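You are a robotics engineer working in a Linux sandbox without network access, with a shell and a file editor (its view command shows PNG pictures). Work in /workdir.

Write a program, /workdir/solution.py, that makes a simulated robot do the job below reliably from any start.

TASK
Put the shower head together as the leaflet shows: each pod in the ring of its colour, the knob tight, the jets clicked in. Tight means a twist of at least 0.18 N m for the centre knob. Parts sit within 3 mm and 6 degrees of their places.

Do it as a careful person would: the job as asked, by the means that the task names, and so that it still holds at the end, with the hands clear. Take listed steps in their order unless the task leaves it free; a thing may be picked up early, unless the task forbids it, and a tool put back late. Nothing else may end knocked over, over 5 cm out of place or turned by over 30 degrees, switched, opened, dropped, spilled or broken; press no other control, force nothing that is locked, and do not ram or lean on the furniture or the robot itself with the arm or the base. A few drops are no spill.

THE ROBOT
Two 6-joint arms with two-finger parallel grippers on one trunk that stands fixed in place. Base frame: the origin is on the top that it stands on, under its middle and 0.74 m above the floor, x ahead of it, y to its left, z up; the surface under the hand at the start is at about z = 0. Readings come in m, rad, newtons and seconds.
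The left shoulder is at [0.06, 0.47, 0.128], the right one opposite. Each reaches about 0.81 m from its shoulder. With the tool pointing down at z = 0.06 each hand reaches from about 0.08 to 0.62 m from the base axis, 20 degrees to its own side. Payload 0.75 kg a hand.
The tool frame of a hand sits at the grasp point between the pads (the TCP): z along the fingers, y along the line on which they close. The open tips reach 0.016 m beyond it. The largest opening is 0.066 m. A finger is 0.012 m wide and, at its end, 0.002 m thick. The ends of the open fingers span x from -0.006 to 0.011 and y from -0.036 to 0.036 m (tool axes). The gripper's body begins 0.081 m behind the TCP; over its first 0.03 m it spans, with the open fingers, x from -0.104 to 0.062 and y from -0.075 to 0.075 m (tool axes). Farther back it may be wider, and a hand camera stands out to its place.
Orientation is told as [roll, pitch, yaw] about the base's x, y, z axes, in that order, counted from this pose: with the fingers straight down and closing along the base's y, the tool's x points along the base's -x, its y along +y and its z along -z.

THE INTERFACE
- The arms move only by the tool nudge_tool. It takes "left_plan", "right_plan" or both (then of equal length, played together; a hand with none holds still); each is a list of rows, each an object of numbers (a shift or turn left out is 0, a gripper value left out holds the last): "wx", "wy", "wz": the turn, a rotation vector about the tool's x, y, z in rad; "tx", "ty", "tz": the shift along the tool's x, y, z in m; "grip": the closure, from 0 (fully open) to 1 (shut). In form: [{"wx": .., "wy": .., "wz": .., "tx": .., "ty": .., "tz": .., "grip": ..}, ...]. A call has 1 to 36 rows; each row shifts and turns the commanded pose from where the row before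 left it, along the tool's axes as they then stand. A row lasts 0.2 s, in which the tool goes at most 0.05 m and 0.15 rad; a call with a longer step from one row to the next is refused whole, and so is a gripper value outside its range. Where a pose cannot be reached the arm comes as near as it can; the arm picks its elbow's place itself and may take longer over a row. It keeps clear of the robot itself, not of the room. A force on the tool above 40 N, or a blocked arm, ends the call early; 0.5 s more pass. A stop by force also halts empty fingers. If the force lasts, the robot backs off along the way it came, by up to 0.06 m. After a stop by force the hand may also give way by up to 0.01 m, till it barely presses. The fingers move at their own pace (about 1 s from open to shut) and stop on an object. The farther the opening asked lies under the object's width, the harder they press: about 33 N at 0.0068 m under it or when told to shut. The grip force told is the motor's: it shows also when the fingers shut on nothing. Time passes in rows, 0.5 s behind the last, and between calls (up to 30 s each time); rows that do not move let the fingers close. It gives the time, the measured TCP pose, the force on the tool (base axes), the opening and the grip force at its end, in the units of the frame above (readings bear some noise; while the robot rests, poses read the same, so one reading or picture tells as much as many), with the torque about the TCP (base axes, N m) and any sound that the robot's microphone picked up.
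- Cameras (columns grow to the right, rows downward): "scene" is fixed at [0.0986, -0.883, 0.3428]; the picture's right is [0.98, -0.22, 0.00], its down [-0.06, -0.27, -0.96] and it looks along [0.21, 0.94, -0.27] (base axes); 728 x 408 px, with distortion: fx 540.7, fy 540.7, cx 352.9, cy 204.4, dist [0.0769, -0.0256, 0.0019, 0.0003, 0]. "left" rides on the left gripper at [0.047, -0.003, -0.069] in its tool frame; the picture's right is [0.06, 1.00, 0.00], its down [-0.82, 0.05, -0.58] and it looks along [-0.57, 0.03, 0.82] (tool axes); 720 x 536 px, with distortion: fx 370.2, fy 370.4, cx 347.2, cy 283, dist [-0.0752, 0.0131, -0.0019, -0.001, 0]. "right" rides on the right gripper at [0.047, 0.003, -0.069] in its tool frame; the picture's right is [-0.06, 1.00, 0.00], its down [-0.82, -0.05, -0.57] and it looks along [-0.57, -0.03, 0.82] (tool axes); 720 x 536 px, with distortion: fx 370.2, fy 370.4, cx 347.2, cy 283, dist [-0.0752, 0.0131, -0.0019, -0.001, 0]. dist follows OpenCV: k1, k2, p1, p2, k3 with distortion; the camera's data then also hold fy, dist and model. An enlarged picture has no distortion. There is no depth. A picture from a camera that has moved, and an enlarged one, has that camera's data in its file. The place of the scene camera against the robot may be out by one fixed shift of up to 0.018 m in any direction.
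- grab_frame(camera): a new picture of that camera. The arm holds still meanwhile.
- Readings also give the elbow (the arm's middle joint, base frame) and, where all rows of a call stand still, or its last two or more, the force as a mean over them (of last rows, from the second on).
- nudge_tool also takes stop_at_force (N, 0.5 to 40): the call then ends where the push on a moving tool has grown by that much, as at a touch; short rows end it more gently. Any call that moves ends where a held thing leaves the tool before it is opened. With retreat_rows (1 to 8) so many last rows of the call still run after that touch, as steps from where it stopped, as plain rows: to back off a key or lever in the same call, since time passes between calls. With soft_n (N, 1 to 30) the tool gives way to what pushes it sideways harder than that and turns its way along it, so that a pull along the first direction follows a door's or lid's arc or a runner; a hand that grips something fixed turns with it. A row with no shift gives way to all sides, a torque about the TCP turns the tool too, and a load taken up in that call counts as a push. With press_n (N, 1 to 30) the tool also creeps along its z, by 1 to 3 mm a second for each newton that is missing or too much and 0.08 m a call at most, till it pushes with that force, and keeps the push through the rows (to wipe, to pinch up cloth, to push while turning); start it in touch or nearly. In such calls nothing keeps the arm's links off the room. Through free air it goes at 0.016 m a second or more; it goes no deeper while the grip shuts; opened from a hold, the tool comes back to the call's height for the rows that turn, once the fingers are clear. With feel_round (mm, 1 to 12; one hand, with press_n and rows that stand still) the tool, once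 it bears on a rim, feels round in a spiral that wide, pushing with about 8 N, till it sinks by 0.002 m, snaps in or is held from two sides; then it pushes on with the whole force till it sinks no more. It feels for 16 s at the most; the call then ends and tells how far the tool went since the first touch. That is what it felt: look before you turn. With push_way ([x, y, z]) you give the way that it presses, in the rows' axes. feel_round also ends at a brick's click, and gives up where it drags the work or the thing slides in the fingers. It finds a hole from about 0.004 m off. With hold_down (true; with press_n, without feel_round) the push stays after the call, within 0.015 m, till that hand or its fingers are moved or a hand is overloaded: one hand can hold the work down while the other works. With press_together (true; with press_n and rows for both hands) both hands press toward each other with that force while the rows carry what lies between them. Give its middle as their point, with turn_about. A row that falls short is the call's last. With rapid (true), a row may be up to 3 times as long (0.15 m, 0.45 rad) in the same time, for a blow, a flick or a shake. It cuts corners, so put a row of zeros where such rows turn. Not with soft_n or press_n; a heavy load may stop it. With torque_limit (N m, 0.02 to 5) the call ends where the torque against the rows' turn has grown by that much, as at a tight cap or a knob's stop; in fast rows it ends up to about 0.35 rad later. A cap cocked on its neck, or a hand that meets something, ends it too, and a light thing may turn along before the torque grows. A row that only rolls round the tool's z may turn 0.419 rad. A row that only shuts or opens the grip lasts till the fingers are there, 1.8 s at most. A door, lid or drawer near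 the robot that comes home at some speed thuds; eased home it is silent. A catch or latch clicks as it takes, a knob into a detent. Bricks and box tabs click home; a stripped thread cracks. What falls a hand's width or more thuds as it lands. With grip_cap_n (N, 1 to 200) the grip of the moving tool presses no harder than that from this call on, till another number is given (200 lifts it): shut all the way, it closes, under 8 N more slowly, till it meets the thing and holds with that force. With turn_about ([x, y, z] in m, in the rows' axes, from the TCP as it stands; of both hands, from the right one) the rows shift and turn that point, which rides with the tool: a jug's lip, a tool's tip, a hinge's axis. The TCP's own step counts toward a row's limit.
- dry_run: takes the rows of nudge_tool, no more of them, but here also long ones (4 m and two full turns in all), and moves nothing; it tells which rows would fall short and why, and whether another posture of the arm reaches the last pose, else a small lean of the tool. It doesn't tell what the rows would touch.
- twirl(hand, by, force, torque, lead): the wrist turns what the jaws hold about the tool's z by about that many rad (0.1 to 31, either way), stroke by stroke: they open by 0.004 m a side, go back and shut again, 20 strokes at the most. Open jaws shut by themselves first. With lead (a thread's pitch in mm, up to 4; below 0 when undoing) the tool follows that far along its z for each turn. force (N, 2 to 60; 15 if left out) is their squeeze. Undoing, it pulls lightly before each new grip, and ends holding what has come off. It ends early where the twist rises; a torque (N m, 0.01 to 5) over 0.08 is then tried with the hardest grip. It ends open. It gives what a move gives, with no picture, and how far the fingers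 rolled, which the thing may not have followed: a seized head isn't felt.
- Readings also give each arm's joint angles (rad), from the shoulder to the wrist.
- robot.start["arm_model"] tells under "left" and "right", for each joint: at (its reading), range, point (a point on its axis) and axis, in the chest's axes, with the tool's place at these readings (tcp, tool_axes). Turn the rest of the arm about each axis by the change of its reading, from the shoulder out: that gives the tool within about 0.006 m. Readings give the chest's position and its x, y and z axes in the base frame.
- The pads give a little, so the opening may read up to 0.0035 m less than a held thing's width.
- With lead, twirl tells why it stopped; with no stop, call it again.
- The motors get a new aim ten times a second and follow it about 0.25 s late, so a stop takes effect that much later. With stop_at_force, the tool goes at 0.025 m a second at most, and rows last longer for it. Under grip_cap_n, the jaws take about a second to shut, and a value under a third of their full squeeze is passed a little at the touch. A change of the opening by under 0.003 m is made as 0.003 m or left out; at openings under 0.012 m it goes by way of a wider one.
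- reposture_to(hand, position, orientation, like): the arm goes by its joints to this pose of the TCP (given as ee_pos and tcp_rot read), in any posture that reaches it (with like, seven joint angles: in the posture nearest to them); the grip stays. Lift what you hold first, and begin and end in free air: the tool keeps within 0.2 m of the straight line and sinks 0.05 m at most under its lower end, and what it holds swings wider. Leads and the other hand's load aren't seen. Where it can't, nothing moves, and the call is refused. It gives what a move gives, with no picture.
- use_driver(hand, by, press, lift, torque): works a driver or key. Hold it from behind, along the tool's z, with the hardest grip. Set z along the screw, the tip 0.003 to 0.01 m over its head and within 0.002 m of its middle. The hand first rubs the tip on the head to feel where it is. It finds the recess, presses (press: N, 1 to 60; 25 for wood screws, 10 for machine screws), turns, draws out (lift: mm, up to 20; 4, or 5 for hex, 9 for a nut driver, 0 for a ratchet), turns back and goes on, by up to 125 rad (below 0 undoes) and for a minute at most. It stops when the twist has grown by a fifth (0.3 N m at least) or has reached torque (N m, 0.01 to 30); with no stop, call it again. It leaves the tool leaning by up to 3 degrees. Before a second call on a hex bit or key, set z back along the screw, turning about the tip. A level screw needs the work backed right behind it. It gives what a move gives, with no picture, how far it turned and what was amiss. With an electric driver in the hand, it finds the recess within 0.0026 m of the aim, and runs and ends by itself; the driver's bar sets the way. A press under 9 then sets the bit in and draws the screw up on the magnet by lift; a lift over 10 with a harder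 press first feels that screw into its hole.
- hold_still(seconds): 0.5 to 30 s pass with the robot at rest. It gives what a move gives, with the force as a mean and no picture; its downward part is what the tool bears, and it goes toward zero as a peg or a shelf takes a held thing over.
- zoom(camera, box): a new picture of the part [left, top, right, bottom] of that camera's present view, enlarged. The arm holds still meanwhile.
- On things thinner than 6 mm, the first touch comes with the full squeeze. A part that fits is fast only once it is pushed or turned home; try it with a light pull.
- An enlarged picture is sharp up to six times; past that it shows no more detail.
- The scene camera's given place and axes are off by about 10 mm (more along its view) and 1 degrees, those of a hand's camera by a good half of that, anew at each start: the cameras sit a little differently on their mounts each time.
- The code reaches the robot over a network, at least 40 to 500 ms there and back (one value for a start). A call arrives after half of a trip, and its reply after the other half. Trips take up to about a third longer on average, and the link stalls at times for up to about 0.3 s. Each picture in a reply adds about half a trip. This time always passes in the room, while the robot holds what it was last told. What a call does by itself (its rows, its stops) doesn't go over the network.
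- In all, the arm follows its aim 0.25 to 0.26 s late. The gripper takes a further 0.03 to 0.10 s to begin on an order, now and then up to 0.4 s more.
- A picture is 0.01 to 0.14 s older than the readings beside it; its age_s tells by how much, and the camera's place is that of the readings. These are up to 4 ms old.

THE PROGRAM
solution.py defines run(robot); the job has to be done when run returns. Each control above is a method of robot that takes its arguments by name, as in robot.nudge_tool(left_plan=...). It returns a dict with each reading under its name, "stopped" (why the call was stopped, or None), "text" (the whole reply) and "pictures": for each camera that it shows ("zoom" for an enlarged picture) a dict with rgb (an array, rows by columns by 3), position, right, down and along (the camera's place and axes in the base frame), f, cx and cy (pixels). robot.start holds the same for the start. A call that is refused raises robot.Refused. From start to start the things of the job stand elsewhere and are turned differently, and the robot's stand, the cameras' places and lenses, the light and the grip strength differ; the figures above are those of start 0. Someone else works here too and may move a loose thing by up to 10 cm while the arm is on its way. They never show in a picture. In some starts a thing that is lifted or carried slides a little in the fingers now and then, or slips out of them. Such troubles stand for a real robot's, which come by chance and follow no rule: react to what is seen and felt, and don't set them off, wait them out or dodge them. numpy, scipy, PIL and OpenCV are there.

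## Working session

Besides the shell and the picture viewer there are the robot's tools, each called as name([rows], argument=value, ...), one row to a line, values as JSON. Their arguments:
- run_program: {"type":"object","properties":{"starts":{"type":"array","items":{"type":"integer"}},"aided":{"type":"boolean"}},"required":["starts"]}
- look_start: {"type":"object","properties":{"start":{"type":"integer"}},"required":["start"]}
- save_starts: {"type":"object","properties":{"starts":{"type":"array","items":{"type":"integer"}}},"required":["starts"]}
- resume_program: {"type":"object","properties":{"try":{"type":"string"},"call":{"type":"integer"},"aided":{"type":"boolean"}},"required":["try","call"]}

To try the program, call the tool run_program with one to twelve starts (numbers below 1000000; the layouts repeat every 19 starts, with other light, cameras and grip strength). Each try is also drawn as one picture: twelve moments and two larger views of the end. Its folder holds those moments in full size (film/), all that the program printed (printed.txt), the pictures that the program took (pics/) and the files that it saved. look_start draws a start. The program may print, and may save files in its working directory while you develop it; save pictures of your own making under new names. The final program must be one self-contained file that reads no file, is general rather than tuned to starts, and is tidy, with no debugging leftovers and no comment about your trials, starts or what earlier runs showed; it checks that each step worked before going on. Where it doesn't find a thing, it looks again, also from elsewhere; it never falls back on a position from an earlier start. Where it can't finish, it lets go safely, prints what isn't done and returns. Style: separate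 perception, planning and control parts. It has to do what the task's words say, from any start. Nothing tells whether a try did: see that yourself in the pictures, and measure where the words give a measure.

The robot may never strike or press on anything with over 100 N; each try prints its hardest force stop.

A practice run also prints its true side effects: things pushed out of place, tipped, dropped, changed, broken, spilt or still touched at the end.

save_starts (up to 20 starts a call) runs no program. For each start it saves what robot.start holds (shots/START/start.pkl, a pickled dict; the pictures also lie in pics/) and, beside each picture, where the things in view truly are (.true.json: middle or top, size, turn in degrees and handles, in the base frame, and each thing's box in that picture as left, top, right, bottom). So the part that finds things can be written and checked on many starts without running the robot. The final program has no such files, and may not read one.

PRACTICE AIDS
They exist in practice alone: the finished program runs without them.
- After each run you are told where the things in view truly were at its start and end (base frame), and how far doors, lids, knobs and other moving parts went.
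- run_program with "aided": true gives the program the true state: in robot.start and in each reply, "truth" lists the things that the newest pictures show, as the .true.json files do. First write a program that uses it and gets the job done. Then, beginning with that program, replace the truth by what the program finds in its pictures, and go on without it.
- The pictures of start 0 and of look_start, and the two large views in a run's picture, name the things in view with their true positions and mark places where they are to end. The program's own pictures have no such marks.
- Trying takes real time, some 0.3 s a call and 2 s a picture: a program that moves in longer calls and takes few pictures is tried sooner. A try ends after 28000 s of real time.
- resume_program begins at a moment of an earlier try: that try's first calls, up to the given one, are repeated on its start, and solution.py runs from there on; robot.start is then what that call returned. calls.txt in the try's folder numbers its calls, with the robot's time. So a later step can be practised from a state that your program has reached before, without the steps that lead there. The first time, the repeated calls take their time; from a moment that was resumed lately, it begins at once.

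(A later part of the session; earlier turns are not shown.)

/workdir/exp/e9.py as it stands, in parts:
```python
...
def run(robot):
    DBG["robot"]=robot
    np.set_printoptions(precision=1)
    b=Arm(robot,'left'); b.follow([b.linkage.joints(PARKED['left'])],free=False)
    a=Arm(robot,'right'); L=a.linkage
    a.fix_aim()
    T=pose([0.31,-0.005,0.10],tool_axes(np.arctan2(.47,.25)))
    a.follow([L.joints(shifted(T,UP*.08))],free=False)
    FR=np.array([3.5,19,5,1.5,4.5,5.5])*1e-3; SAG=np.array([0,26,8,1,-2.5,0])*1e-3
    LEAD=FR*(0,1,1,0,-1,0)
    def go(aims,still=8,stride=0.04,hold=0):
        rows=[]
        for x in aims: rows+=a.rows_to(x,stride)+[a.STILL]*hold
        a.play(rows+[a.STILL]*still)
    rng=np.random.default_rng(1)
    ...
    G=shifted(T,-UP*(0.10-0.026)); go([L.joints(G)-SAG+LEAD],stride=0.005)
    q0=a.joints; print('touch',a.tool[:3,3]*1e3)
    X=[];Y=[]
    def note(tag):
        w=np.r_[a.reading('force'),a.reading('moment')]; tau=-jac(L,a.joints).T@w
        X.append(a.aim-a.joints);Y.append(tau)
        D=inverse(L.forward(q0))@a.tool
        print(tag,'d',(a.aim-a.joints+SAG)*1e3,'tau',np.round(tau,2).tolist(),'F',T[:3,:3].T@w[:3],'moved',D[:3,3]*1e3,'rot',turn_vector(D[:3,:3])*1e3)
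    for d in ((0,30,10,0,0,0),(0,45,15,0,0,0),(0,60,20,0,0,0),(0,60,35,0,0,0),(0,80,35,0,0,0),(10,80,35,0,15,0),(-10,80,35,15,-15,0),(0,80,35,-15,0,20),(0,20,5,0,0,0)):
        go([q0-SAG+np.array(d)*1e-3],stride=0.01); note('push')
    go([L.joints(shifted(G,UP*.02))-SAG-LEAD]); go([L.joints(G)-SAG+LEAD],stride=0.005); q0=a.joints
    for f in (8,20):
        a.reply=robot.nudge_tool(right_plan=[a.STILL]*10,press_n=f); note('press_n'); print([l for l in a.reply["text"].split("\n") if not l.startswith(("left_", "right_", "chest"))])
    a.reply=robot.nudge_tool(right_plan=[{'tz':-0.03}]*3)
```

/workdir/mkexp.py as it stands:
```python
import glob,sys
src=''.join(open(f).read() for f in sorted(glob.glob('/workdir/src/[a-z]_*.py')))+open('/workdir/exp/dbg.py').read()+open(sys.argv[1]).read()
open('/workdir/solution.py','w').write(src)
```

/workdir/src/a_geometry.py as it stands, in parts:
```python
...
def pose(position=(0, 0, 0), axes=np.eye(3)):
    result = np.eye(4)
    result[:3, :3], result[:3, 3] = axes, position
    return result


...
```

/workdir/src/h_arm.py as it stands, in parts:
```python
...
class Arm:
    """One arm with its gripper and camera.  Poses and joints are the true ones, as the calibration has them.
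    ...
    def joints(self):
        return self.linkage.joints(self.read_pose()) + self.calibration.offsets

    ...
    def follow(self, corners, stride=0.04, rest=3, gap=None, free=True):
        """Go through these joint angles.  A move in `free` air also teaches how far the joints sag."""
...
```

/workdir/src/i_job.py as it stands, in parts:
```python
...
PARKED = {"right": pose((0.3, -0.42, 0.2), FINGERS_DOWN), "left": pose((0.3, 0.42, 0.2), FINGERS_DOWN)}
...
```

run_program(starts=[4,7], aided=true)

```text
start 4: the program crashed; ended at 472 s after 98 calls; force stops 1, the hardest at 48 N; side effects: none; picture: runs/013_start4/film.png
truly, at the start (base frame, m): clay bead pod middle [0.193, 0.195, 0.008], turned 27.0 degrees; mineral bead pod middle [0.192, 0.119, 0.008], turned 72.0 degrees; carbon bead pod middle [0.246, 0.259, 0.02], turned 95.0 degrees; flow limiter middle [0.313, 0.106, 0.02], turned 176.0 degrees; channel plate middle [0.342, 0.25, 0.02], turned -33.0 degrees; massage rotor middle [0.374, 0.067, 0.018], turned -113.0 degrees; spray plate middle [0.365, -0.228, 0.019], turned -156.0 degrees; jet nozzle middle [0.483, 0.032, 0.02], turned 93.0 degrees; jet nozzle middle [0.241, -0.16, 0.02], turned -123.0 degrees; jet nozzle middle [0.233, -0.227, 0.02], turned 0.0 degrees; jet nozzle middle [0.307, -0.319, 0.02], turned 107.0 degrees; centre knob middle [0.479, -0.333, 0.021], turned -62.0 degrees; shower head body middle [0.354, -0.07, 0.044], turned -90.0 degrees; shower head parts board middle [0.36, -0.07, 0.015], turned -90.0 degrees; shower head leaflet middle [0.631, -0.079, 0.133], turned -89.0 degrees; small yellow t-shirt middle [0.295, 0.417, 0.03], its own corners (two of the hem, then the upper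 outer ends) [[0.241, 0.401, 0.001], [0.254, 0.463, 0.001], [0.277, 0.512, 0.001], [0.34, 0.399, 0.001]], the middle of its top edge [0.283, 0.468, 0.033], 21% lying open
truly, at the end (base frame, m): clay bead pod middle [0.193, 0.195, 0.008], turned 27.0 degrees; mineral bead pod middle [0.192, 0.119, 0.008], turned 72.0 degrees; carbon bead pod middle [0.246, 0.259, 0.02], turned 95.0 degrees; flow limiter middle [0.313, 0.106, 0.02], turned 176.0 degrees; channel plate middle [0.342, 0.25, 0.02], turned -33.0 degrees; massage rotor middle [0.374, 0.067, 0.018], turned -113.0 degrees; spray plate middle [0.365, -0.228, 0.019], turned -156.0 degrees; jet nozzle middle [0.483, 0.032, 0.02], turned 93.0 degrees; centre knob middle [0.479, -0.333, 0.021], turned -62.0 degrees; shower head parts board middle [0.36, -0.07, 0.015], turned -90.0 degrees; shower head body middle [0.354, -0.07, 0.044], turned -90.0 degrees; shower head leaflet middle [0.631, -0.079, 0.133], turned -89.0 degrees; small yellow t-shirt middle [0.295, 0.417, 0.03], its own corners (two of the hem, then the upper outer ends) [[0.241, 0.401, 0.001], [0.254, 0.463, 0.001], [0.277, 0.512, 0.001], [0.34, 0.399, 0.001]], the middle of its top edge [0.283, 0.468, 0.033], 21% lying open
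[3 p0] CLAMPED clock: 3.7
left_ee_pos: [0.3401, 0.1104, 0.2503]
left_tcp_rot: [0.035, 0.014, 0.009]
left_force: [-8.7, 18.8, -7.8]
left_moment: [-0.62, -0.31, -0.01]
left_finger_gap: 0.0624
left_gripper_force: 0.0
left_joint angles: [0.913, 0.398, 0.0, 0.944, -0.01, 1.836, 0.918]
left_elbow: [0.1648, 0.3349, 0.3821]
right_ee_pos: [0.3436, -0.0317, 0.1957]
right_tcp_rot: [-0.028, -0.012, 0.852]
right_force: [8.2,
h15 s3 mean [-17.1 -28.7  26.1  -4.2  11.   58. ] sd [ 8.6  4.7  4.7  1.8  3.5 10.3] tip [ 7.7 -9.9 -7.4] [0.72, 4.84, 2.99] deeper [ 7.7 -8.9 -7.9] [0.67, 4.13, 2.71] diff [0.46, 2.53, 1.33]
h15 s1.6 mean [-12.2 -32.7  35.5  -3.    6.2  48.6] sd [1.1 3.  3.4 1.2 3.3 3.1] tip [ 8.7 -7.  -6.7] [0.47, 0.68, 2.11] deeper [ 8.7 -7.  -7.9] [0.42, 0.69, 1.64] diff [0.62, 0.07, 0.97]
h15 s3 anti mean [-13.8 -37.7  39.7  -1.2   5.9  45.1] sd [0.8 5.  5.1 1.4 2.9 2.3] tip [ 9.5 -7.5 -8.1] [0.73, 0.54, 2.33] deeper [ 9.3 -7.4 -9. ] [0.7, 0.59, 2.34] diff [0.45, 0.2, 1.25]
h25 s5 m5 mean [-13.5 -36.4  47.5  -3.6   0.5  46.7] sd [0.9 2.5 5.4 1.  3.7 1.7] tip [10.3 -7.8 -5. ] [0.62, 0.53, 2.01] deeper [10.4 -7.8 -5.9] [0.47, 0.59, 1.42] diff [0.56, 0.14, 1.08]
touch [312.6 -11.7  37.8]
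push d [  5.4  60.3 -47.1  -1.1  12.7 -47.2] tau [-0.72, 4.03, 3.85, -0.19, 1.35, 0.07] F [-6.6  1.2 -6.5] moved [15.  -3.2  8.5] rot [ 1.2 34.2 52.9]
push d [  6.8 100.6 -28.   -5.3  13.6 -45.6] tau [-0.94, 11.22, 8.33, -0.38, 1.77, 0.01] F [ -8.9   1.7 -20.1] moved [15.1 -3.1  8.6] rot [-2.9 34.  54. ]
push d [  6.6 143.2 -12.9  -5.1  18.9 -47.8] tau [-0.2, 19.47, 13.3, -0.07, 2.17, 0.01] F [-10.3   0.2 -35.7] moved [15.2 -3.1  8.7] rot [-2.8 31.  56. ]
Traceback (most recent call last):
  File "solution.py", line 1883, in run
    go([q0-SAG+np.array(d)*1e-3],stride=0.01); note('push')
    ~~^^^^^^^^^^^^^^^^^^^^^^^^^^^^^^^^^^^^^^^
  File "solution.py", line 1848, in go
    a.play(rows+[a.STILL]*still)
    ~~~~~~^^^^^^^^^^^^^^^^^^^^^^
  File "solution.py", line 1373, in play
    raise Setback(f"the {self.side} arm stopped: {self.reply['stopped']}")
<run_path>.Setback: the right arm stopped: stopped in row 2 (right hand): the force on the tool passed its limit at 48 N (the readings are from after the stop); the commanded pose is now the measured one

start 7: the program ran to its end; ended at 199 s after 108 calls; force stops 0; side effects: none; picture: runs/013_start7/film.png
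truly, at the start (base frame, m): clay bead pod middle [0.189, 0.162, 0.008], turned -167.0 degrees; mineral bead pod middle [0.248, 0.242, 0.02], turned -99.0 degrees; carbon bead pod middle [0.236, 0.198, 0.02], turned -117.0 degrees; flow limiter middle [0.377, 0.028, 0.02], turned 0.0 degrees; channel plate middle [0.34, 0.214, 0.02], turned -90.0 degrees; massage rotor middle [0.482, 0.052, 0.018], turned 177.0 degrees; spray plate middle [0.356, -0.281, 0.019], turned 129.0 degrees; jet nozzle middle [0.321, 0.118, 0.02], turned -119.0 degrees; jet nozzle middle [0.257, -0.173, 0.02], turned 60.0 degrees; jet nozzle middle [0.212, -0.407, 0.008], turned -93.0 degrees; jet nozzle middle [0.455, -0.38, 0.02], turned -119.0 degrees; centre knob middle [0.403, -0.391, 0.021], turned -96.0 degrees; shower head body middle [0.354, -0.07, 0.044], turned -90.0 degrees; shower head parts board middle [0.36, -0.07, 0.015], turned -90.0 degrees; shower head leaflet middle [0.63, -0.05, 0.133], turned -89.0 degrees; hand towel middle [0.116, -0.659, 0.433], its own corners [[-0.005, -0.662, 0.305], [0.234, -0.669, 0.307], [0.232, -0.646, 0.315], [-0.002, -0.651, 0.316]], 6% lying open
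truly, at the end (base frame, m): clay bead pod middle [0.189, 0.162, 0.008], turned -167.0 degrees; mineral bead pod middle [0.248, 0.242, 0.02], turned -99.0 degrees; carbon bead pod middle [0.236, 0.198, 0.02], turned -117.0 degrees; flow limiter middle [0.377, 0.028, 0.02], turned 0.0 degrees; channel plate middle [0.34, 0.214, 0.02], turned -90.0 degrees; massage rotor middle [0.482, 0.052, 0.018], turned 177.0 degrees; spray plate middle [0.356, -0.281, 0.019], turned 129.0 degrees; jet nozzle middle [0.321, 0.118, 0.02], turned -119.0 degrees; jet nozzle middle [0.257, -0.173, 0.02], turned 60.0 degrees; jet nozzle middle [0.212, -0.407, 0.008], turned -93.0 degrees; jet nozzle middle [0.455, -0.38, 0.02], turned -119.0 degrees; centre knob middle [0.403, -0.391, 0.021], turned -96.0 degrees; shower head body middle [0.354, -0.07, 0.044], turned -90.0 degrees; shower head parts board middle [0.36, -0.07, 0.015], turned -90.0 degrees; shower head leaflet middle [0.63, -0.05, 0.133], turned -89.0 degrees; small yellow t-shirt middle [0.295, 0.417, 0.03], its own corners (two of the hem, then the upper outer ends) [[0.241, 0.401, 0.001], [0.254, 0.463, 0.001], [0.277, 0.512, 0.001], [0.34, 0.399, 0.001]], the middle of its top edge [0.283, 0.468, 0.033], 21% lying open
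]
right_ee_pos: [0.3612, -0.0576, 0.2119]
right_tcp_rot: [-0.009, -0.168, 0.892]
right_force: [2.2, 
touch [361.2 -57.6 211.9]
push d [ 128.   121.2  370.2   -6.6 -350.3  -48. ] tau [0.1, -0.29, -0.2, 0.09, -0.0, 0.01] F [ 0.3 -0.1  0.9] moved [  22.9  -61.9 -144. ] rot [ 12.9 -80.4 178.8]
push d [ 129.6  157.4  311.8  -13.5 -321.8  -47.9] tau [0.04, 0.97, 1.91, 0.04, 1.42, -0.0] F [-6.5 -1.8 -5.2] moved [  24.6  -61.3 -119.4] rot [  7.7 -26.6 177.9]
push d [ 130.   194.4  263.1  -12.8 -301.5  -49.3] tau [0.23, 0.22, 0.95, 0.11, 0.83, 0.02] F [-3.8 -1.6 -2.1] moved [ 28.8 -61.4 -98. ] rot [  9.2  24.8 179.8]
push d [ 130.   202.4  231.3  -17.7 -289.4  -49.2] tau [-0.23, -0.04, 1.29, -0.11, 1.23, -0.0] F [-6.4 -1.2 -2.4] moved [ 37.3 -59.8 -81.3] rot [  5.3  76.8 178.5]
push d [ 130.   245.1  194.3  -17.1 -269.4  -49.1] tau [0.19, 0.83, 1.09, 0.1, 0.54, 0.01] F [-2.4 -1.1 -2.7] moved [ 39.4 -59.8 -71.9] rot [  6.1  90.9 178.6]
push d [ 128.8  244.5  192.6  -16.5 -263.1  -54.3] tau [0.01, 0.16, 0.15, -0.02, 0.1, 0.02] F [-0.  -0.1 -0.2] moved [ 41.7 -50.1 -71.3] rot [  4.8 107.1 162.8]
push d [ 133.5  244.9  189.1  -22.2 -269.2  -53.4] tau [0.12, 0.49, 0.57, 0.05, 0.22, 0.02] F [-1.1 -0.6 -1.6] moved [ 36.7 -66.  -70. ] rot [-15.8  76.3 202.3]
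push d [ 133.3  244.5  187.7  -21.2 -259.9  -41.6] tau [-0.03, 0.58, 1.03, -0.02, 0.67, -0.01] F [-2.9 -0.7 -2.1] moved [ 38.9 -64.5 -69.6] rot [ 22.7  88.3 196.8]
push d [ 127.8  126.4  394.2   -3.7 -364.5  -52.8] tau [0.32, -0.35, -0.87, 0.15, -0.78, -0.0] F [3.7 0.3 2.8] moved [  25.2  -62.1 -161.3] rot [  14.6 -115.6  184.7]
[105 p0] CLAMPED clock: 188.5
left_ee_pos: [0.3526, 0.0392, 0.2306]
left_tcp_rot: [0.014, 0.007, 0.005]
left_force: [-0.4, 0.9, 0.2]
left_moment: [0.08, 0.01, 0.05]
left_finger_gap: 0.0661
left_gripper_force: 0.1
left_joint angles: [0.974, 0.799, 0.0, 0.302, -0.002, 2.056, 0.979]
left_elbow: [0.2039, 0.2579, 0.295]
right_ee_pos: [0.3567, -0.0573, 0.26]
right_tcp_rot: [0.005, -0.209, 0.878]
right_force: [-0.1, 1.3,
press_n d [ 137.4  348.2  136.     6.1 -264.6  -74.2] tau [1.59, 6.61, 3.26, -0.05, -0.34, -0.11] F [  6.   -2.4 -11.2] moved [ 2.7  0.6 -0.4] rot [-1.6 19.   2.1]
['clock: 195.1', "right joints allow a turn about the tool's z of: [2.967, 0.0]"]
press_n d [ 139.5  354.4  116.1    8.9 -228.1  -70.2] tau [3.5, 12.25, 8.09, 0.17, 1.28, -0.1] F [  2.1  -7.  -22.8] moved [-0.4 -0.8  2.3] rot [-0. -4. -0.]
['clock: 197.7', "right joints allow a turn about the tool's z of: [2.967, -3.142]"]
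```

```bash
cd /workdir && python - <<'EOF'
s=open('exp/e9.py').read()
s=s.replace("    a=Arm(robot,'right'); L=a.linkage\n","    b=Arm(robot,'left'); b.follow([b.linkage.joints(PARKED['left'])],free=False)\n    a=Arm(robot,'right'); L=a.linkage\n")
s=s.replace("((0,40,20,0,0,0),(0,80,40,0,0,0),(0,120,60,0,0,0),(0,120,100,0,0,0),(0,160,100,0,0,0),(20,160,100,0,20,0),(-20,160,100,20,-20,0),(0,160,100,-20,0,20),(0,30,10,0,0,0))","((0,30,10,0,0,0),(0,45,15,0,0,0),(0,60,20,0,0,0),(0,60,35,0,0,0),(0,80,35,0,0,0),(10,80,35,0,15,0),(-10,80,35,15,-15,0),(0,80,35,-15,0,20),(0,20,5,0,0,0))")
s=s.replace("T=pose([0.31,0.0,0.10]","T=pose([0.31,-0.005,0.10]")
open('exp/e9.py','w').write(s)
EOF
python mkexp.py exp/e9.py
```

```text
(no output)
```

run_program(starts=[4,7], aided=true)

```text
start 4: the program ran to its end; ended at 506 s after 109 calls; force stops 0; side effects: none; picture: runs/014_start4/film.png
truly, at the start (base frame, m): clay bead pod middle [0.193, 0.195, 0.008], turned 27.0 degrees; mineral bead pod middle [0.192, 0.119, 0.008], turned 72.0 degrees; carbon bead pod middle [0.246, 0.259, 0.02], turned 95.0 degrees; flow limiter middle [0.313, 0.106, 0.02], turned 176.0 degrees; channel plate middle [0.342, 0.25, 0.02], turned -33.0 degrees; massage rotor middle [0.374, 0.067, 0.018], turned -113.0 degrees; spray plate middle [0.365, -0.228, 0.019], turned -156.0 degrees; jet nozzle middle [0.483, 0.032, 0.02], turned 93.0 degrees; jet nozzle middle [0.241, -0.16, 0.02], turned -123.0 degrees; jet nozzle middle [0.233, -0.227, 0.02], turned 0.0 degrees; jet nozzle middle [0.307, -0.319, 0.02], turned 107.0 degrees; centre knob middle [0.479, -0.333, 0.021], turned -62.0 degrees; shower head body middle [0.354, -0.07, 0.044], turned -90.0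 degrees; shower head parts board middle [0.36, -0.07, 0.015], turned -90.0 degrees; shower head leaflet middle [0.631, -0.079, 0.133], turned -89.0 degrees; small yellow t-shirt middle [0.295, 0.417, 0.03], its own corners (two of the hem, then the upper outer ends) [[0.241, 0.401, 0.001], [0.254, 0.463, 0.001], [0.277, 0.512, 0.001], [0.34, 0.399, 0.001]], the middle of its top edge [0.283, 0.468, 0.033], 21% lying open
truly, at the end (base frame, m): clay bead pod middle [0.193, 0.195, 0.008], turned 27.0 degrees; mineral bead pod middle [0.192, 0.119, 0.008], turned 72.0 degrees; flow limiter middle [0.313, 0.106, 0.02], turned 176.0 degrees; channel plate middle [0.342, 0.25, 0.02], turned -33.0 degrees; massage rotor middle [0.374, 0.067, 0.018], turned -113.0 degrees; spray plate middle [0.365, -0.228, 0.019], turned -156.0 degrees; jet nozzle middle [0.483, 0.032, 0.02], turned 93.0 degrees; shower head body middle [0.354, -0.07, 0.044], turned -90.0 degrees; shower head parts board middle [0.36, -0.07, 0.015], turned -90.0 degrees; small yellow t-shirt middle [0.295, 0.417, 0.03], its own corners (two of the hem, then the upper outer ends) [[0.241, 0.401, 0.001], [0.254, 0.463, 0.001], [0.277, 0.512, 0.001], [0.34, 0.399, 0.001]], the middle of its top edge [0.283, 0.468, 0.033], 21% lying open; shower head leaflet middle [0.631, -0.079, 0.133], turned -89.0 degrees
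15 s3 mean [ 0.8 -0.8 -0.2 -2.  -1.   0.1] sd [1.  2.4 6.2 1.2 5.2 2.7] tip [-0.3 -0.  -0.5] [0.49, 0.47, 1.41] deeper [-0.1 -0.1 -0.6] [0.33, 0.39, 0.97] diff [0.58, 0.16, 1.19]
h15 s1.6 mean [-0.1 -2.8  2.1 -1.6 -2.  -2. ] sd [1.  2.8 4.2 0.9 2.9 3.2] tip [-0.  -0.4 -0.8] [0.48, 0.51, 0.83] deeper [-0.2 -0.3 -1.1] [0.51, 0.52, 0.51] diff [0.49, 0.17, 0.84]
h15 s3 anti mean [ 0.4 -1.9 -1.2 -3.1 -0.3 -0.7] sd [0.9 3.3 6.6 0.9 5.  1.6] tip [-0.4 -0.5 -1.3] [0.56, 0.36, 0.93] deeper [-0.8 -0.4 -2.2] [0.41, 0.39, 0.44] diff [0.33, 0.07, 1.0]
h25 s5 m5 mean [ 1.1 -3.6  1.  -3.1 -4.7 -0.4] sd [0.7 2.4 5.6 1.4 5.9 2.4] tip [-1.  -0.1 -1.6] [0.23, 0.52, 0.73] deeper [-0.6 -0.2 -1.1] [0.29, 0.47, 0.63] diff [0.38, 0.3, 0.46]
touch [311.9  -4.5  29.4]
push d [-0.4 31.5  7.2  1.   3.3 -1.7] tau [-0.61, 5.17, 2.87, -0.21, 0.07, 0.01] F [-0.2  1.1 -9.7] moved [ 0.  0. -0.] rot [ 1. -2.  1.]
push d [-0.5 46.7 11.8  1.   3.5  0.1] tau [0.21, 7.81, 4.28, 0.06, -0.02, -0.05] F [ -0.3  -0.3 -14.9] moved [ 0.   0.1 -0. ] rot [ 1. -2. -1.]
push d [-0.5 61.7 16.8  1.   3.5  0.1] tau [0.01, 10.82, 5.57, 0.01, -0.32, -0.04] F [  1.2   0.1 -20.9] moved [ 0.   0.1 -0. ] rot [ 1. -2. -1.]
push d [-1.3 63.1 28.9  3.1  7.  -0.2] tau [-0.58, 12.64, 8.01, -0.17, 0.96, 0.02] F [ -4.9   1.  -23.1] moved [0.  0.1 0.1] rot [ 3. -4. -2.]
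push d [-1.4 83.3 28.5  3.1  7.2 -0.4] tau [-0.38, 14.8, 8.5, -0.05, 0.35, 0.04] F [ -2.    0.6 -27.8] moved [0.1 0.2 0.1] rot [ 3. -4. -2.]
push d [ 5.6 83.7 27.7 10.5 22.6 -2.6] tau [0.76, 14.46, 10.06, 0.4, 1.94, -0.01] F [ -9.2  -1.5 -25.5] moved [0.2 0.4 0.1] rot [10. -4. -5.]
push d [-6.1 82.4 30.2  4.5 -9.7  7. ] tau [-0.57, 20.57, 10.51, -0.14, -0.84, 0.06] F [  2.    1.  -40.2] moved [ 0.1 -0.   0.1] rot [-10.  -3.  -0.]
push d [-5.  83.5 28.1 -2.4  7.3  9.1] tau [-0.51, 14.97, 9.22, -0.1, 0.81, 0.0] F [ -4.9   0.9 -27.8] moved [0.1 0.3 0.1] rot [12. -4.  2.]
push d [-0.3 20.5  4.5  1.   0.1  0.4] tau [0.01, 1.81, 0.42, -0.01, -0.49, 0.01] F [ 2.4 -0.  -3.9] moved [ 0.1 -0.  -0.1] rot [ 1. -0. -1.]
press_n d [ 0.8 26.4  3.5  3.   0.6  4.9] tau [-0.49, 5.27, 2.35, -0.14, -0.6, 0.02] F [  1.7   0.9 -10.8] moved [0. 0. 0.] rot [0. 0. 0.]
['clock: 500.9', "right joints allow a turn about the tool's z of: [2.967, -2.967]"]
press_n d [ 0.7 27.5  1.2  3.   3.9  4.8] tau [0.53, 9.37, 2.96, 0.16, -2.06, -0.01] F [  8.3  -0.9 -20.1] moved [-0.1  0.   0.1] rot [ 0. -2.  0.]
['clock: 504.0', "right joints allow a turn about the tool's z of: [2.967, -2.967]"]

start 7: the program ran to its end; ended at 470 s after 109 calls; force stops 0; side effects: none; picture: runs/014_start7/film.png
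truly, at the start (base frame, m): clay bead pod middle [0.189, 0.162, 0.008], turned -167.0 degrees; mineral bead pod middle [0.248, 0.242, 0.02], turned -99.0 degrees; carbon bead pod middle [0.236, 0.198, 0.02], turned -117.0 degrees; flow limiter middle [0.377, 0.028, 0.02], turned 0.0 degrees; channel plate middle [0.34, 0.214, 0.02], turned -90.0 degrees; massage rotor middle [0.482, 0.052, 0.018], turned 177.0 degrees; spray plate middle [0.356, -0.281, 0.019], turned 129.0 degrees; jet nozzle middle [0.321, 0.118, 0.02], turned -119.0 degrees; jet nozzle middle [0.257, -0.173, 0.02], turned 60.0 degrees; jet nozzle middle [0.212, -0.407, 0.008], turned -93.0 degrees; jet nozzle middle [0.455, -0.38, 0.02], turned -119.0 degrees; centre knob middle [0.403, -0.391, 0.021], turned -96.0 degrees; shower head body middle [0.354, -0.07, 0.044], turned -90.0 degrees; shower head parts board middle [0.36, -0.07, 0.015], turned -90.0 degrees; shower head leaflet middle [0.63, -0.05, 0.133], turned -89.0 degrees; hand towel middle [0.116, -0.659, 0.433], its own corners [[-0.005, -0.662, 0.305], [0.234, -0.669, 0.307], [0.232, -0.646, 0.315], [-0.002, -0.651, 0.316]], 6% lying open
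truly, at the end (base frame, m): clay bead pod middle [0.189, 0.162, 0.008], turned -167.0 degrees; mineral bead pod middle [0.248, 0.242, 0.02], turned -99.0 degrees; carbon bead pod middle [0.236, 0.198, 0.02], turned -117.0 degrees; flow limiter middle [0.377, 0.028, 0.02], turned 0.0 degrees; channel plate middle [0.34, 0.214, 0.02], turned -90.0 degrees; massage rotor middle [0.482, 0.052, 0.018], turned 177.0 degrees; spray plate middle [0.356, -0.281, 0.019], turned 129.0 degrees; jet nozzle middle [0.321, 0.118, 0.02], turned -119.0 degrees; jet nozzle middle [0.257, -0.173, 0.02], turned 60.0 degrees; jet nozzle middle [0.212, -0.407, 0.008], turned -93.0 degrees; jet nozzle middle [0.455, -0.38, 0.02], turned -119.0 degrees; centre knob middle [0.403, -0.391, 0.021], turned -96.0 degrees; shower head body middle [0.354, -0.07, 0.044], turned -90.0 degrees; shower head parts board middle [0.36, -0.07, 0.015], turned -90.0 degrees; small yellow t-shirt middle [0.295, 0.417, 0.03], its own corners (two of the hem, then the upper outer ends) [[0.241, 0.401, 0.001], [0.254, 0.463, 0.001], [0.277, 0.512, 0.001], [0.34, 0.399, 0.001]], the middle of its top edge [0.283, 0.468, 0.033], 21% lying open; shower head leaflet middle [0.63, -0.05, 0.133], turned -89.0 degrees
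0.4 -1.3  0.3 -1.1 -1.   0.6] sd [1.2 2.1 6.5 0.9 4.6 3.8] tip [-0.2 -0.1 -0.6] [0.74, 0.55, 1.52] deeper [-0.5 -0.  -1.1] [0.49, 0.45, 1.08] diff [0.56, 0.23, 0.96]
h15 s1.6 mean [ 0.1 -1.7  0.6 -2.1 -2.2  0.5] sd [1.1 2.5 6.5 1.3 5.6 2.4] tip [-0.4 -0.4 -0.7] [0.56, 0.61, 1.99] deeper [-0.5 -0.4 -1.5] [0.62, 0.67, 1.02] diff [0.75, 0.14, 1.73]
h15 s3 anti mean [ 1.5 -3.5  0.7 -3.  -3.2  1.1] sd [1.2 3.4 4.9 1.6 3.6 2.5] tip [-0.7  0.1 -1.7] [0.65, 0.64, 1.87] deeper [-0.9  0.  -2.5] [0.53, 0.61, 1.34] diff [0.52, 0.13, 1.23]
h25 s5 m5 mean [ 0.4 -5.2  5.1 -4.  -6.4  0.9] sd [1.4 3.7 6.  1.6 4.6 2.1] tip [-0.4 -0.7 -1.2] [0.74, 0.48, 1.83] deeper [-0.4 -0.7 -2. ] [0.69, 0.47, 1.47] diff [0.43, 0.17, 1.1]
touch [312.5  -4.   28.6]
push d [-0.5 30.7  8.   1.   2.3 -0.9] tau [-0.72, 7.73, 4.66, -0.26, 0.34, -0.03] F [ -2.2   1.4 -14.4] moved [0.  0.1 0.2] rot [ 1. -1.  0.]
push d [-0.3 48.9  7.  -0.   9.  -0.3] tau [-0.18, 10.66, 6.46, -0.05, 0.55, 0.01] F [ -2.9   0.3 -19.7] moved [0.1 0.2 0.2] rot [-0. -5.  0.]
push d [-0.5 64.  11.6 -0.   9.4 -0.5] tau [-0.4, 10.53, 6.04, -0.16, 0.31, -0.0] F [ -1.2   0.7 -19.6] moved [0.1 0.3 0.3] rot [ 0. -5.  0.]
push d [-0.7 63.7 26.7 -0.   9.6 -0.8] tau [-0.64, 14.37, 9.48, -0.28, 1.54, -0.04] F [ -6.8   1.2 -25.6] moved [0.1 0.4 0.4] rot [ 0. -5.  0.]
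push d [-0.4 83.6 26.6 -1.1  9.8 -0.1] tau [-0.29, 15.82, 9.16, -0.15, 0.65, -0.0] F [ -1.9   0.5 -29.1] moved [0.1 0.4 0.5] rot [-1. -5.  0.]
push d [ 8.5 82.5 29.   1.  22.5  0.2] tau [0.31, 16.65, 11.09, 0.03, 1.9, -0.09] F [ -8.3  -0.5 -29.5] moved [-0.   0.6  0.4] rot [ 1. -4. -2.]
push d [-6.4 82.6 28.4  4.5 -7.1 -0.2] tau [-0.5, 15.44, 8.44, -0.2, 0.01, 0.04] F [ -0.3   0.9 -29.3] moved [0.  0.1 0.5] rot [-9.9 -4.   7. ]
push d [ -2.5  82.4  29.6 -10.7   7.    5.2] tau [-0.94, 20.56, 12.2, -0.38, 0.97, -0.01] F [ -4.2   1.8 -37.9] moved [-0.1  0.5  0.3] rot [ 4.1 -3.9 11. ]
push d [-0.6 21.7  2.6  2.1  1.8  1.8] tau [-0.11, 0.5, 0.38, -0.02, 0.04, -0.02] F [-0.7  0.2 -1. ] moved [ 0.2 -0.1 -0.2] rot [ 2. -1. -3.]
press_n d [-0.4 24.6  4.5  3.1  2.5  0.8] tau [-0.17, 4.78, 2.96, -0.07, 0.42, 0.01] F [-1.2  0.3 -8.5] moved [0. 0. 0.] rot [0. 0. 0.]
['clock: 466.2', "right joints allow a turn about the tool's z of: [2.967, -2.967]"]
press_n d [-1.  27.9 -2.1  4.1 12.7 -0.2] tau [-0.79, 10.12, 3.58, -0.27, -1.77, -0.01] F [  7.7   1.5 -21.1] moved [-0.5  0.1  0.1] rot [ 1. -7.  0.]
['clock: 468.8', "right joints allow a turn about the tool's z of: [2.967, -2.967]"]
```

```bash
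cd /workdir
cat src/c_sight.py
```

```text
# =============================================================================
# Perception: pictures
# =============================================================================

class Calibration:
    """How an arm truly stands against its readings: joint offsets, then the camera's shift and turn."""

    SPREAD = np.r_[np.full(6, 2 * DEG), np.full(3, 6 * MM), np.full(3, 0.5 * DEG)]

    def __init__(self, linkage, mount):
        self.linkage, self.given_mount = linkage, mount
        self.errors = np.zeros(12)

    @property
    def offsets(self):
        return self.errors[:6]

    @property
    def mount(self):
        return pose(self.given_mount[:3, 3] + self.errors[6:9], turn(self.errors[9:]) @ self.given_mount[:3, :3])

    def tool(self, joints):
        return self.linkage.forward(joints + self.offsets)

    def camera(self, joints):
        return self.tool(joints) @ self.mount


def given_camera(picture):
    axes = np.array([picture["right"], picture["down"], picture["along"]]).T
    return pose(picture["position"], Rotation.from_matrix(axes).as_matrix())


def finger_corners(gap):
    """The corners of each finger in the tool frame."""
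    one = np.array([(x, gap / 2 + y, z) for z, xs, ys in ((0.016, (-0.0023, 0.0083), (0, 0.0015)),
                                                         (-0.06, (-0.025, 0.0265), (0.005, 0.030)))
                    for x in xs for y in ys])
    return one, one * (1, -1, 1)


class View:
    """An enlarged picture of a hand camera, with the arm's joint readings."""

    DIRECTIONS = 12
    FAINT = 0.012
    TONES = np.array([[0.3, 0.5, 0.2], [1.2, -1.2, 0.0], [0.5, 0.5, -1.0]], np.float32)

    def __init__(self, picture, calibration, gap):
        self.calibration, self.gap = calibration, gap
        self.joints = calibration.linkage.joints(given_camera(picture) @ inverse(calibration.given_mount))
        self.focal, self.centre = picture["f"], np.array([picture["cx"], picture["cy"]])
        tones = cv2.transform(np.log(picture["rgb"].astype(np.float32) + 20), self.TONES)
        self.tones = cv2.GaussianBlur(tones, (0, 0), 1.0)
        self.layers = {}
        self.update()
        self.open = np.ones(tones.shape[:2], np.uint8)
        for corners in finger_corners(gap):
            self.blot_out(carry(self.tool, corners))
        self.open = cv2.erode(self.open, np.ones((3, 3), np.uint8), iterations=int(self.focal / 120), borderValue=1)
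        self.open[[0, -1]] = self.open[:, [0, -1]] = 0

    def update(self):
        """Take up the calibration as it now stands."""
        self.tool = self.calibration.tool(self.joints)
        self.camera = self.tool @ self.calibration.mount
        self.eye = self.camera[:3, 3]

    def blot_out(self, points):
        """Leave out what lies within the outline of these points."""
        if ((points - self.eye) @ self.camera[:3, 2]).min() > 0:
            cv2.fillConvexPoly(self.open, cv2.convexHull(self.project(points).astype(np.int32)), 0)

    def cropped(self, point, radius):
        """The part of the picture round a point."""
        reach = int(radius * self.scale(point))
        corner = np.clip(self.project(point).astype(int) - reach, 0, np.array(self.open.shape[::-1]) - 8)
        window = np.s_[corner[1]:corner[1] + 2 * reach, corner[0]:corner[0] + 2 * reach]
        part = copy.copy(self)
        vars(part).pop("edge_pixels", None)
        part.centre, part.layers = self.centre - corner, {}
        part.tones, part.open = self.tones[window].copy(), np.pad(self.open[window][1:-1, 1:-1], 1)
        return part

    def project(self, points):
        local = (points - self.eye) @ self.camera[:3, :3]
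        return self.focal * local[..., :2] / np.maximum(local[..., 2:], MM) + self.centre

    def rays(self, pixels):
        flat = (pixels - self.centre) / self.focal
        return unit(np.concatenate([flat, np.ones_like(flat[..., :1])], axis=-1) @ self.camera[:3, :3].T)

    def on_level(self, pixels, height):
        rays = self.rays(pixels)
        return self.eye + rays * (height - self.eye[2]) / np.minimum(rays[..., 2:], -1e-3)

    def scale(self, point):
        """Pixels to the metre at a point."""
        return self.focal / max((point - self.eye) @ self.camera[:3, 2], MM)

    def at(self, image, pixels):
        columns, rows = np.clip(np.round(pixels), 0, np.array(image.shape[1::-1]) - 1).astype(int).T
        return image[rows.T, columns.T]

    def shows(self, points):
        return self.at(self.open, self.project(points)) > 0

    def trace(self, edges):
        """Where edges fall in the picture, and their normals there."""
        pixels = self.project(edges.points)
        along = unit(self.project(edges.points + edges.tangents * 0.1 * MM) - pixels)
        return pixels, along[:, ::-1] * (1, -1)

    def clearness(self, slope):
        """How surely a slope of tone is an edge, from 0 to 1."""
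        return slope**2 / (slope**2 + self.FAINT**2)

    def direction(self, normals):
        return np.round(np.arctan2(normals[:, 1], normals[:, 0]) / np.pi * self.DIRECTIONS).astype(int) % self.DIRECTIONS

    @cached_property
    def edge_pixels(self):
        """The pixels on edges, as rows, columns, directions across the edge, and clearness."""
        across, down = (cv2.Sobel(self.tones, cv2.CV_32F, *order, scale=1 / 8) for order in ((1, 0), (0, 1)))
        a, b = (across**2 - down**2).sum(axis=2), 2 * (across * down).sum(axis=2)
        slope, angle = np.hypot(a, b) ** 0.5, np.arctan2(b, a) / 2
        rows, columns = np.indices(slope.shape, np.float32)
        sides = [cv2.remap(slope, columns + k * np.cos(angle), rows + k * np.sin(angle), cv2.INTER_LINEAR) for k in (-1, 1)]
        rows, columns = np.nonzero((slope >= np.maximum(*sides)) & (slope > self.FAINT / 2) & (self.open > 0))
        return rows, columns, angle[rows, columns], self.clearness(slope[rows, columns])

    def edge_layers(self, cell):
        """For each direction, a map of the picture's edges in cells of so many pixels."""
        if cell not in self.layers:
            rows, columns, angles, strength = self.edge_pixels
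            layers = np.zeros((self.DIRECTIONS, *(np.array(self.open.shape) // cell + 1)), np.float32)
            for k, layer in enumerate(layers):
                aligned = np.exp(-(wrap(angles - k * np.pi / self.DIRECTIONS, np.pi) / (16 * DEG)) ** 2)
                np.maximum.at(layer, (rows // cell, columns // cell), strength * aligned)
                layer[:] = np.minimum(2 * cv2.GaussianBlur(layer, (0, 0), 0.8), 1)
                layer -= cv2.blur(layer, (11, 11)) / 2
            self.layers[cell] = layers
        return self.layers[cell]

    def votes(self, edges, cell, reach):
        """How well the edges match when shifted by up to `reach` cells each way."""
        layers = self.edge_layers(cell)
        pixels, normals = self.trace(edges)
        total = np.zeros((2 * reach + 1, 2 * reach + 1), np.float32)
        for k, (column, row) in zip(self.direction(normals), ((pixels + 0.5) // cell - reach).astype(int)):
            window = layers[k, max(row, 0):max(row + len(total), 0), max(column, 0):max(column + len(total), 0)]
            top, left = max(-row, 0), max(-column, 0)
            total[top:top + window.shape[0], left:left + window.shape[1]] += window
        return total

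    def nearest_edges(self, pixels, normals, spread):
        """For each pixel, the way along its normal to the likeliest edge, and that edge's worth."""
        reach = int(2.5 * spread) + 3
        steps = np.arange(-reach, reach + 1)
        line = pixels[:, None] + normals[:, None] * steps[:, None]
        aside = 1.2 * normals[:, None, ::-1] * (1, -1)
        left, middle, right = (cv2.remap(self.tones, (line + k * aside).astype(np.float32), None, cv2.INTER_LINEAR,
                                         borderMode=cv2.BORDER_REPLICATE) for k in (-1, 0, 1))
        profile = (left + middle + right) / 3
        slope = np.linalg.norm(profile[:, 2:] - profile[:, :-2], axis=2) / 2
        crosswise = np.linalg.norm(left - right, axis=2)[:, 2:-2] / 2.4
        before, peak, after = slope[:, :-2], slope[:, 1:-1], slope[:, 2:]
        ways = steps[2:-2] + np.clip((after - before) / (2 * (2 * peak - before - after) + 1e-9), -0.5, 0.5)
        worth = (peak >= np.maximum(before, after)) * self.clearness(np.maximum(peak - 1.5 * crosswise, 0))
        worth *= np.exp(-(ways / spread) ** 2 / 2)
        best = np.arange(len(pixels)), worth.argmax(axis=1)
        return ways[best], worth[best]


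# =============================================================================
# Perception: fitting a shape to pictures
# =============================================================================

OUTLINE, MARKS, KEY = ("outline",), ("marks",), ("key",)
ALL_EDGES = OUTLINE + MARKS + KEY


@dataclass
class Body:
    """A shape at a pose."""

    shape: Shape
    frame: np.ndarray
    score: float = 0.0

    @property
    def middle(self):
        return carry(self.frame, self.shape.middle)

    @property
    def axis(self):
        return self.frame[:3, 2]

    def moved(self, change):
        """Shifted by change[:3] and turned about its middle by change[3:]."""
        axes = turn(change[3:]) @ self.frame[:3, :3]
        return body_at(self.shape, self.middle + change[:3], axes)

    def hides(self, points, eye):
        back = inverse(self.frame)
        return self.shape.hides(carry(back, points), carry(back, eye))

    def spun(self, angle):
        return Body(self.shape, self.frame @ pose(axes=turn(UP * angle)))

    def edges(self, view, kinds, covers=()):
        """The edges of these kinds, in the shape's frame, that the view should show."""
        eye = carry(inverse(self.frame), view.eye)
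        edges = sum((self.shape.outline(eye) if kind == "outline" else getattr(self.shape, kind) for kind in kinds), NO_EDGES)
        points = carry(self.frame, edges.points)
        seen = view.shows(points) & ~self.shape.hides(edges.points, eye)
        for cover in covers:
            seen &= ~cover.hides(points, view.eye)
        return edges[seen]


def body_at(shape, middle, axes=np.eye(3)):
    return Body(shape, pose(middle - axes @ shape.middle, axes))


@dataclass
class Matches:
    """Points of a shape, each paired with an edge line in one view."""

    view: View
    points: np.ndarray
    pixels: np.ndarray
    normals: np.ndarray
    worth: np.ndarray

    def misses(self, frame):
        """The weighted distances from the lines, in metres at the body."""
        gaps = ((self.view.project(carry(frame, self.points)) - self.pixels) * self.normals).sum(axis=1)
        return gaps * np.sqrt(self.worth) / self.view.scale(frame[:3, 3])


def match(body, view, spread, kinds=ALL_EDGES, covers=()):
    edges = body.edges(view, kinds, covers)
    pixels, normals = view.trace(edges.carried(body.frame))
    ways, worth = np.zeros((2, len(edges)))
    if len(edges):
        ways, worth = view.nearest_edges(pixels, normals, max(spread * view.scale(body.middle), 0.8))
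    return Matches(view, edges.points, pixels + ways[:, None] * normals, normals, worth)


def edge_worth(body, views, kinds=ALL_EDGES, covers=()):
    """How well the views bear out each of a body's edge points, from 0 to 1."""
    return np.concatenate([match(body, view, 0.3 * MM, kinds, covers).worth for view in views])


def agreement(body, views, kinds=ALL_EDGES, covers=()):
    worth = edge_worth(body, views, kinds, covers)
    return worth.sum() / (len(worth) + 10)


def refine(body, views, spreads, kinds=ALL_EDGES, covers=(), tilting=True):
    """Draw a body onto the edges near it, looking as far as `spreads` says (mm) in each round."""
    units = np.r_[np.ones(3), np.full(3, 1 / body.shape.radius)]
    free = np.array([True, True, True, tilting, tilting, True])
    for spread in spreads:
        matches = [match(body, view, spread * MM, kinds, covers) for view in views]

        def misses(change):
            frame = body.moved(change * units).frame
            return np.concatenate([found.misses(frame) for found in matches])

        now = misses(np.zeros(6))
        slopes = np.array([(misses(step * 1e-5) - now) / 1e-5 for step in np.eye(6)[free]])
        change = np.zeros(6)
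        change[free] = -np.linalg.solve(slopes @ slopes.T + 0.02 * np.eye(free.sum()), slopes @ now)
        moved = body.moved(np.clip(change, -5 * spread * MM, 5 * spread * MM) * units)
        if kinds == OUTLINE:
            moved = body_at(body.shape, moved.middle, turn(np.cross(body.axis, moved.axis)) @ body.frame[:3, :3])
        body = moved
    return body


def best_shifts(bodies, views, shifts, cell, kinds=OUTLINE, covers=()):
    """Each body (they share one middle) moved by the shift that matches best; the best of them first."""
    middle = bodies[0].middle
    sizes = [max(int(round(cell * view.scale(middle))), 1) for view in views]
    moves = [np.round((view.project(middle + shifts) - view.project(middle)) / size).astype(int)
             for view, size in zip(views, sizes)]
    results = []
    for body in bodies:
        total, count = np.zeros(len(shifts)), 10
        for view, size, cells in zip(views, sizes, moves):
            edges = body.edges(view, kinds, covers).carried(body.frame)
            reach = min(np.abs(cells).max(), 150)
            total += view.at(view.votes(edges, size, reach), cells + reach)
            count += len(edges)
        results.append(Body(body.shape, shifted(body.frame, shifts[total.argmax()]), total.max() / count))
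    return sorted(results, key=lambda body: -body.score)


def spun_to_marks(body, views, covers=()):
    """The body turned about its axis to where its marks match best."""
    shape = body.shape
    if not shape.period:
        return body
    cell = shape.step / 6
    spins = np.arange(0, shape.period, cell / np.hypot(*shape.marks.points[:, :2].T).max())
    total = np.zeros(len(spins))
    for view in views:
        size = max(int(round(cell * view.scale(body.middle))), 1)
        layers = view.edge_layers(size)
        for k, spin in enumerate(spins):
            pixels, normals = view.trace(shape.marks.carried(body.spun(spin).frame))
            columns, rows = np.clip((pixels + 0.5) // size, 0, np.array(layers.shape[:0:-1]) - 1).astype(int).T
            total[k] += layers[view.direction(normals), rows, columns].sum()
    return body.spun(spins[total.argmax()])


def spun_to_key(body, views):
    """Of the turns that keep the marks in place, the one where the key shows."""
    if not len(body.shape.key):
        return body
    choices = [body.spun(spin) for spin in np.arange(0, 2 * np.pi - 0.01, body.shape.period)]
    return max(choices, key=lambda choice: edge_worth(choice, views, KEY).sum())


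def finish_fit(body, views, covers=(), tilting=True):
    """From a rough pose to a fine one: the outline first, then the marks and the key."""
    coarse = max(body.shape.radius / MM / 17, 1.0)
    body = refine(body, views, coarse * np.array([1, 0.7, 0.7, 0.5, 0.3, 0.3]), OUTLINE, covers, tilting)
    body = refine(spun_to_marks(body, views), views, (0.6, 0.5, 0.3, 0.3), OUTLINE + MARKS, covers, tilting)
    body = refine(spun_to_key(body, views), views, (0.2, 0.2), ALL_EDGES, covers, tilting)
    body.score = agreement(body, views, ALL_EDGES, covers)
    return body


def shift_grid(reach, step, heights=(0.0,)):
    level = np.arange(-round(reach / step), round(reach / step) + 1) * step
    return np.stack(np.meshgrid(level, level, heights), axis=-1).reshape(-1, 3)


def attitudes(tilts):
    """Axes spread evenly round the vertical at each of these tilts (degrees)."""
    return [axes_along(np.r_[way, np.cos(slant * DEG)]) for slant in tilts
            for way in circle(np.sin(slant * DEG), max(int(14 * np.sin(slant * DEG) + 2), 1) if slant % 180 else 1)]


def fit_anyhow(shape, views, near, reach, tilts, covers=()):
    """The best fit of a shape within reach of a point, lying at any of these tilts."""
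    cell = max(shape.radius / 20, 0.6 * MM)
    shifts = shift_grid(reach, cell, np.arange(-0.012, 0.0121, cell))
    guesses = best_shifts([body_at(shape, near, axes) for axes in attitudes(tilts)], views, shifts, cell, covers=covers)
    fits = [finish_fit(guess, views, covers) for guess in guesses[:4]]
    best = max(fits, key=lambda body: evidence(body, views, covers))
    if 180 in tilts:
        flipped = finish_fit(best.moved(np.r_[0, 0, 0, best.frame[:3, 0] * np.pi]), views, covers)
        best = max(best, flipped, key=lambda body: evidence(body, views, covers))
    return best


def evidence(body, views, covers=()):
    """Edges that are there speak for a pose, and those that are missing against it."""
    return (edge_worth(body, views, ALL_EDGES, covers) - 0.3).sum()
```

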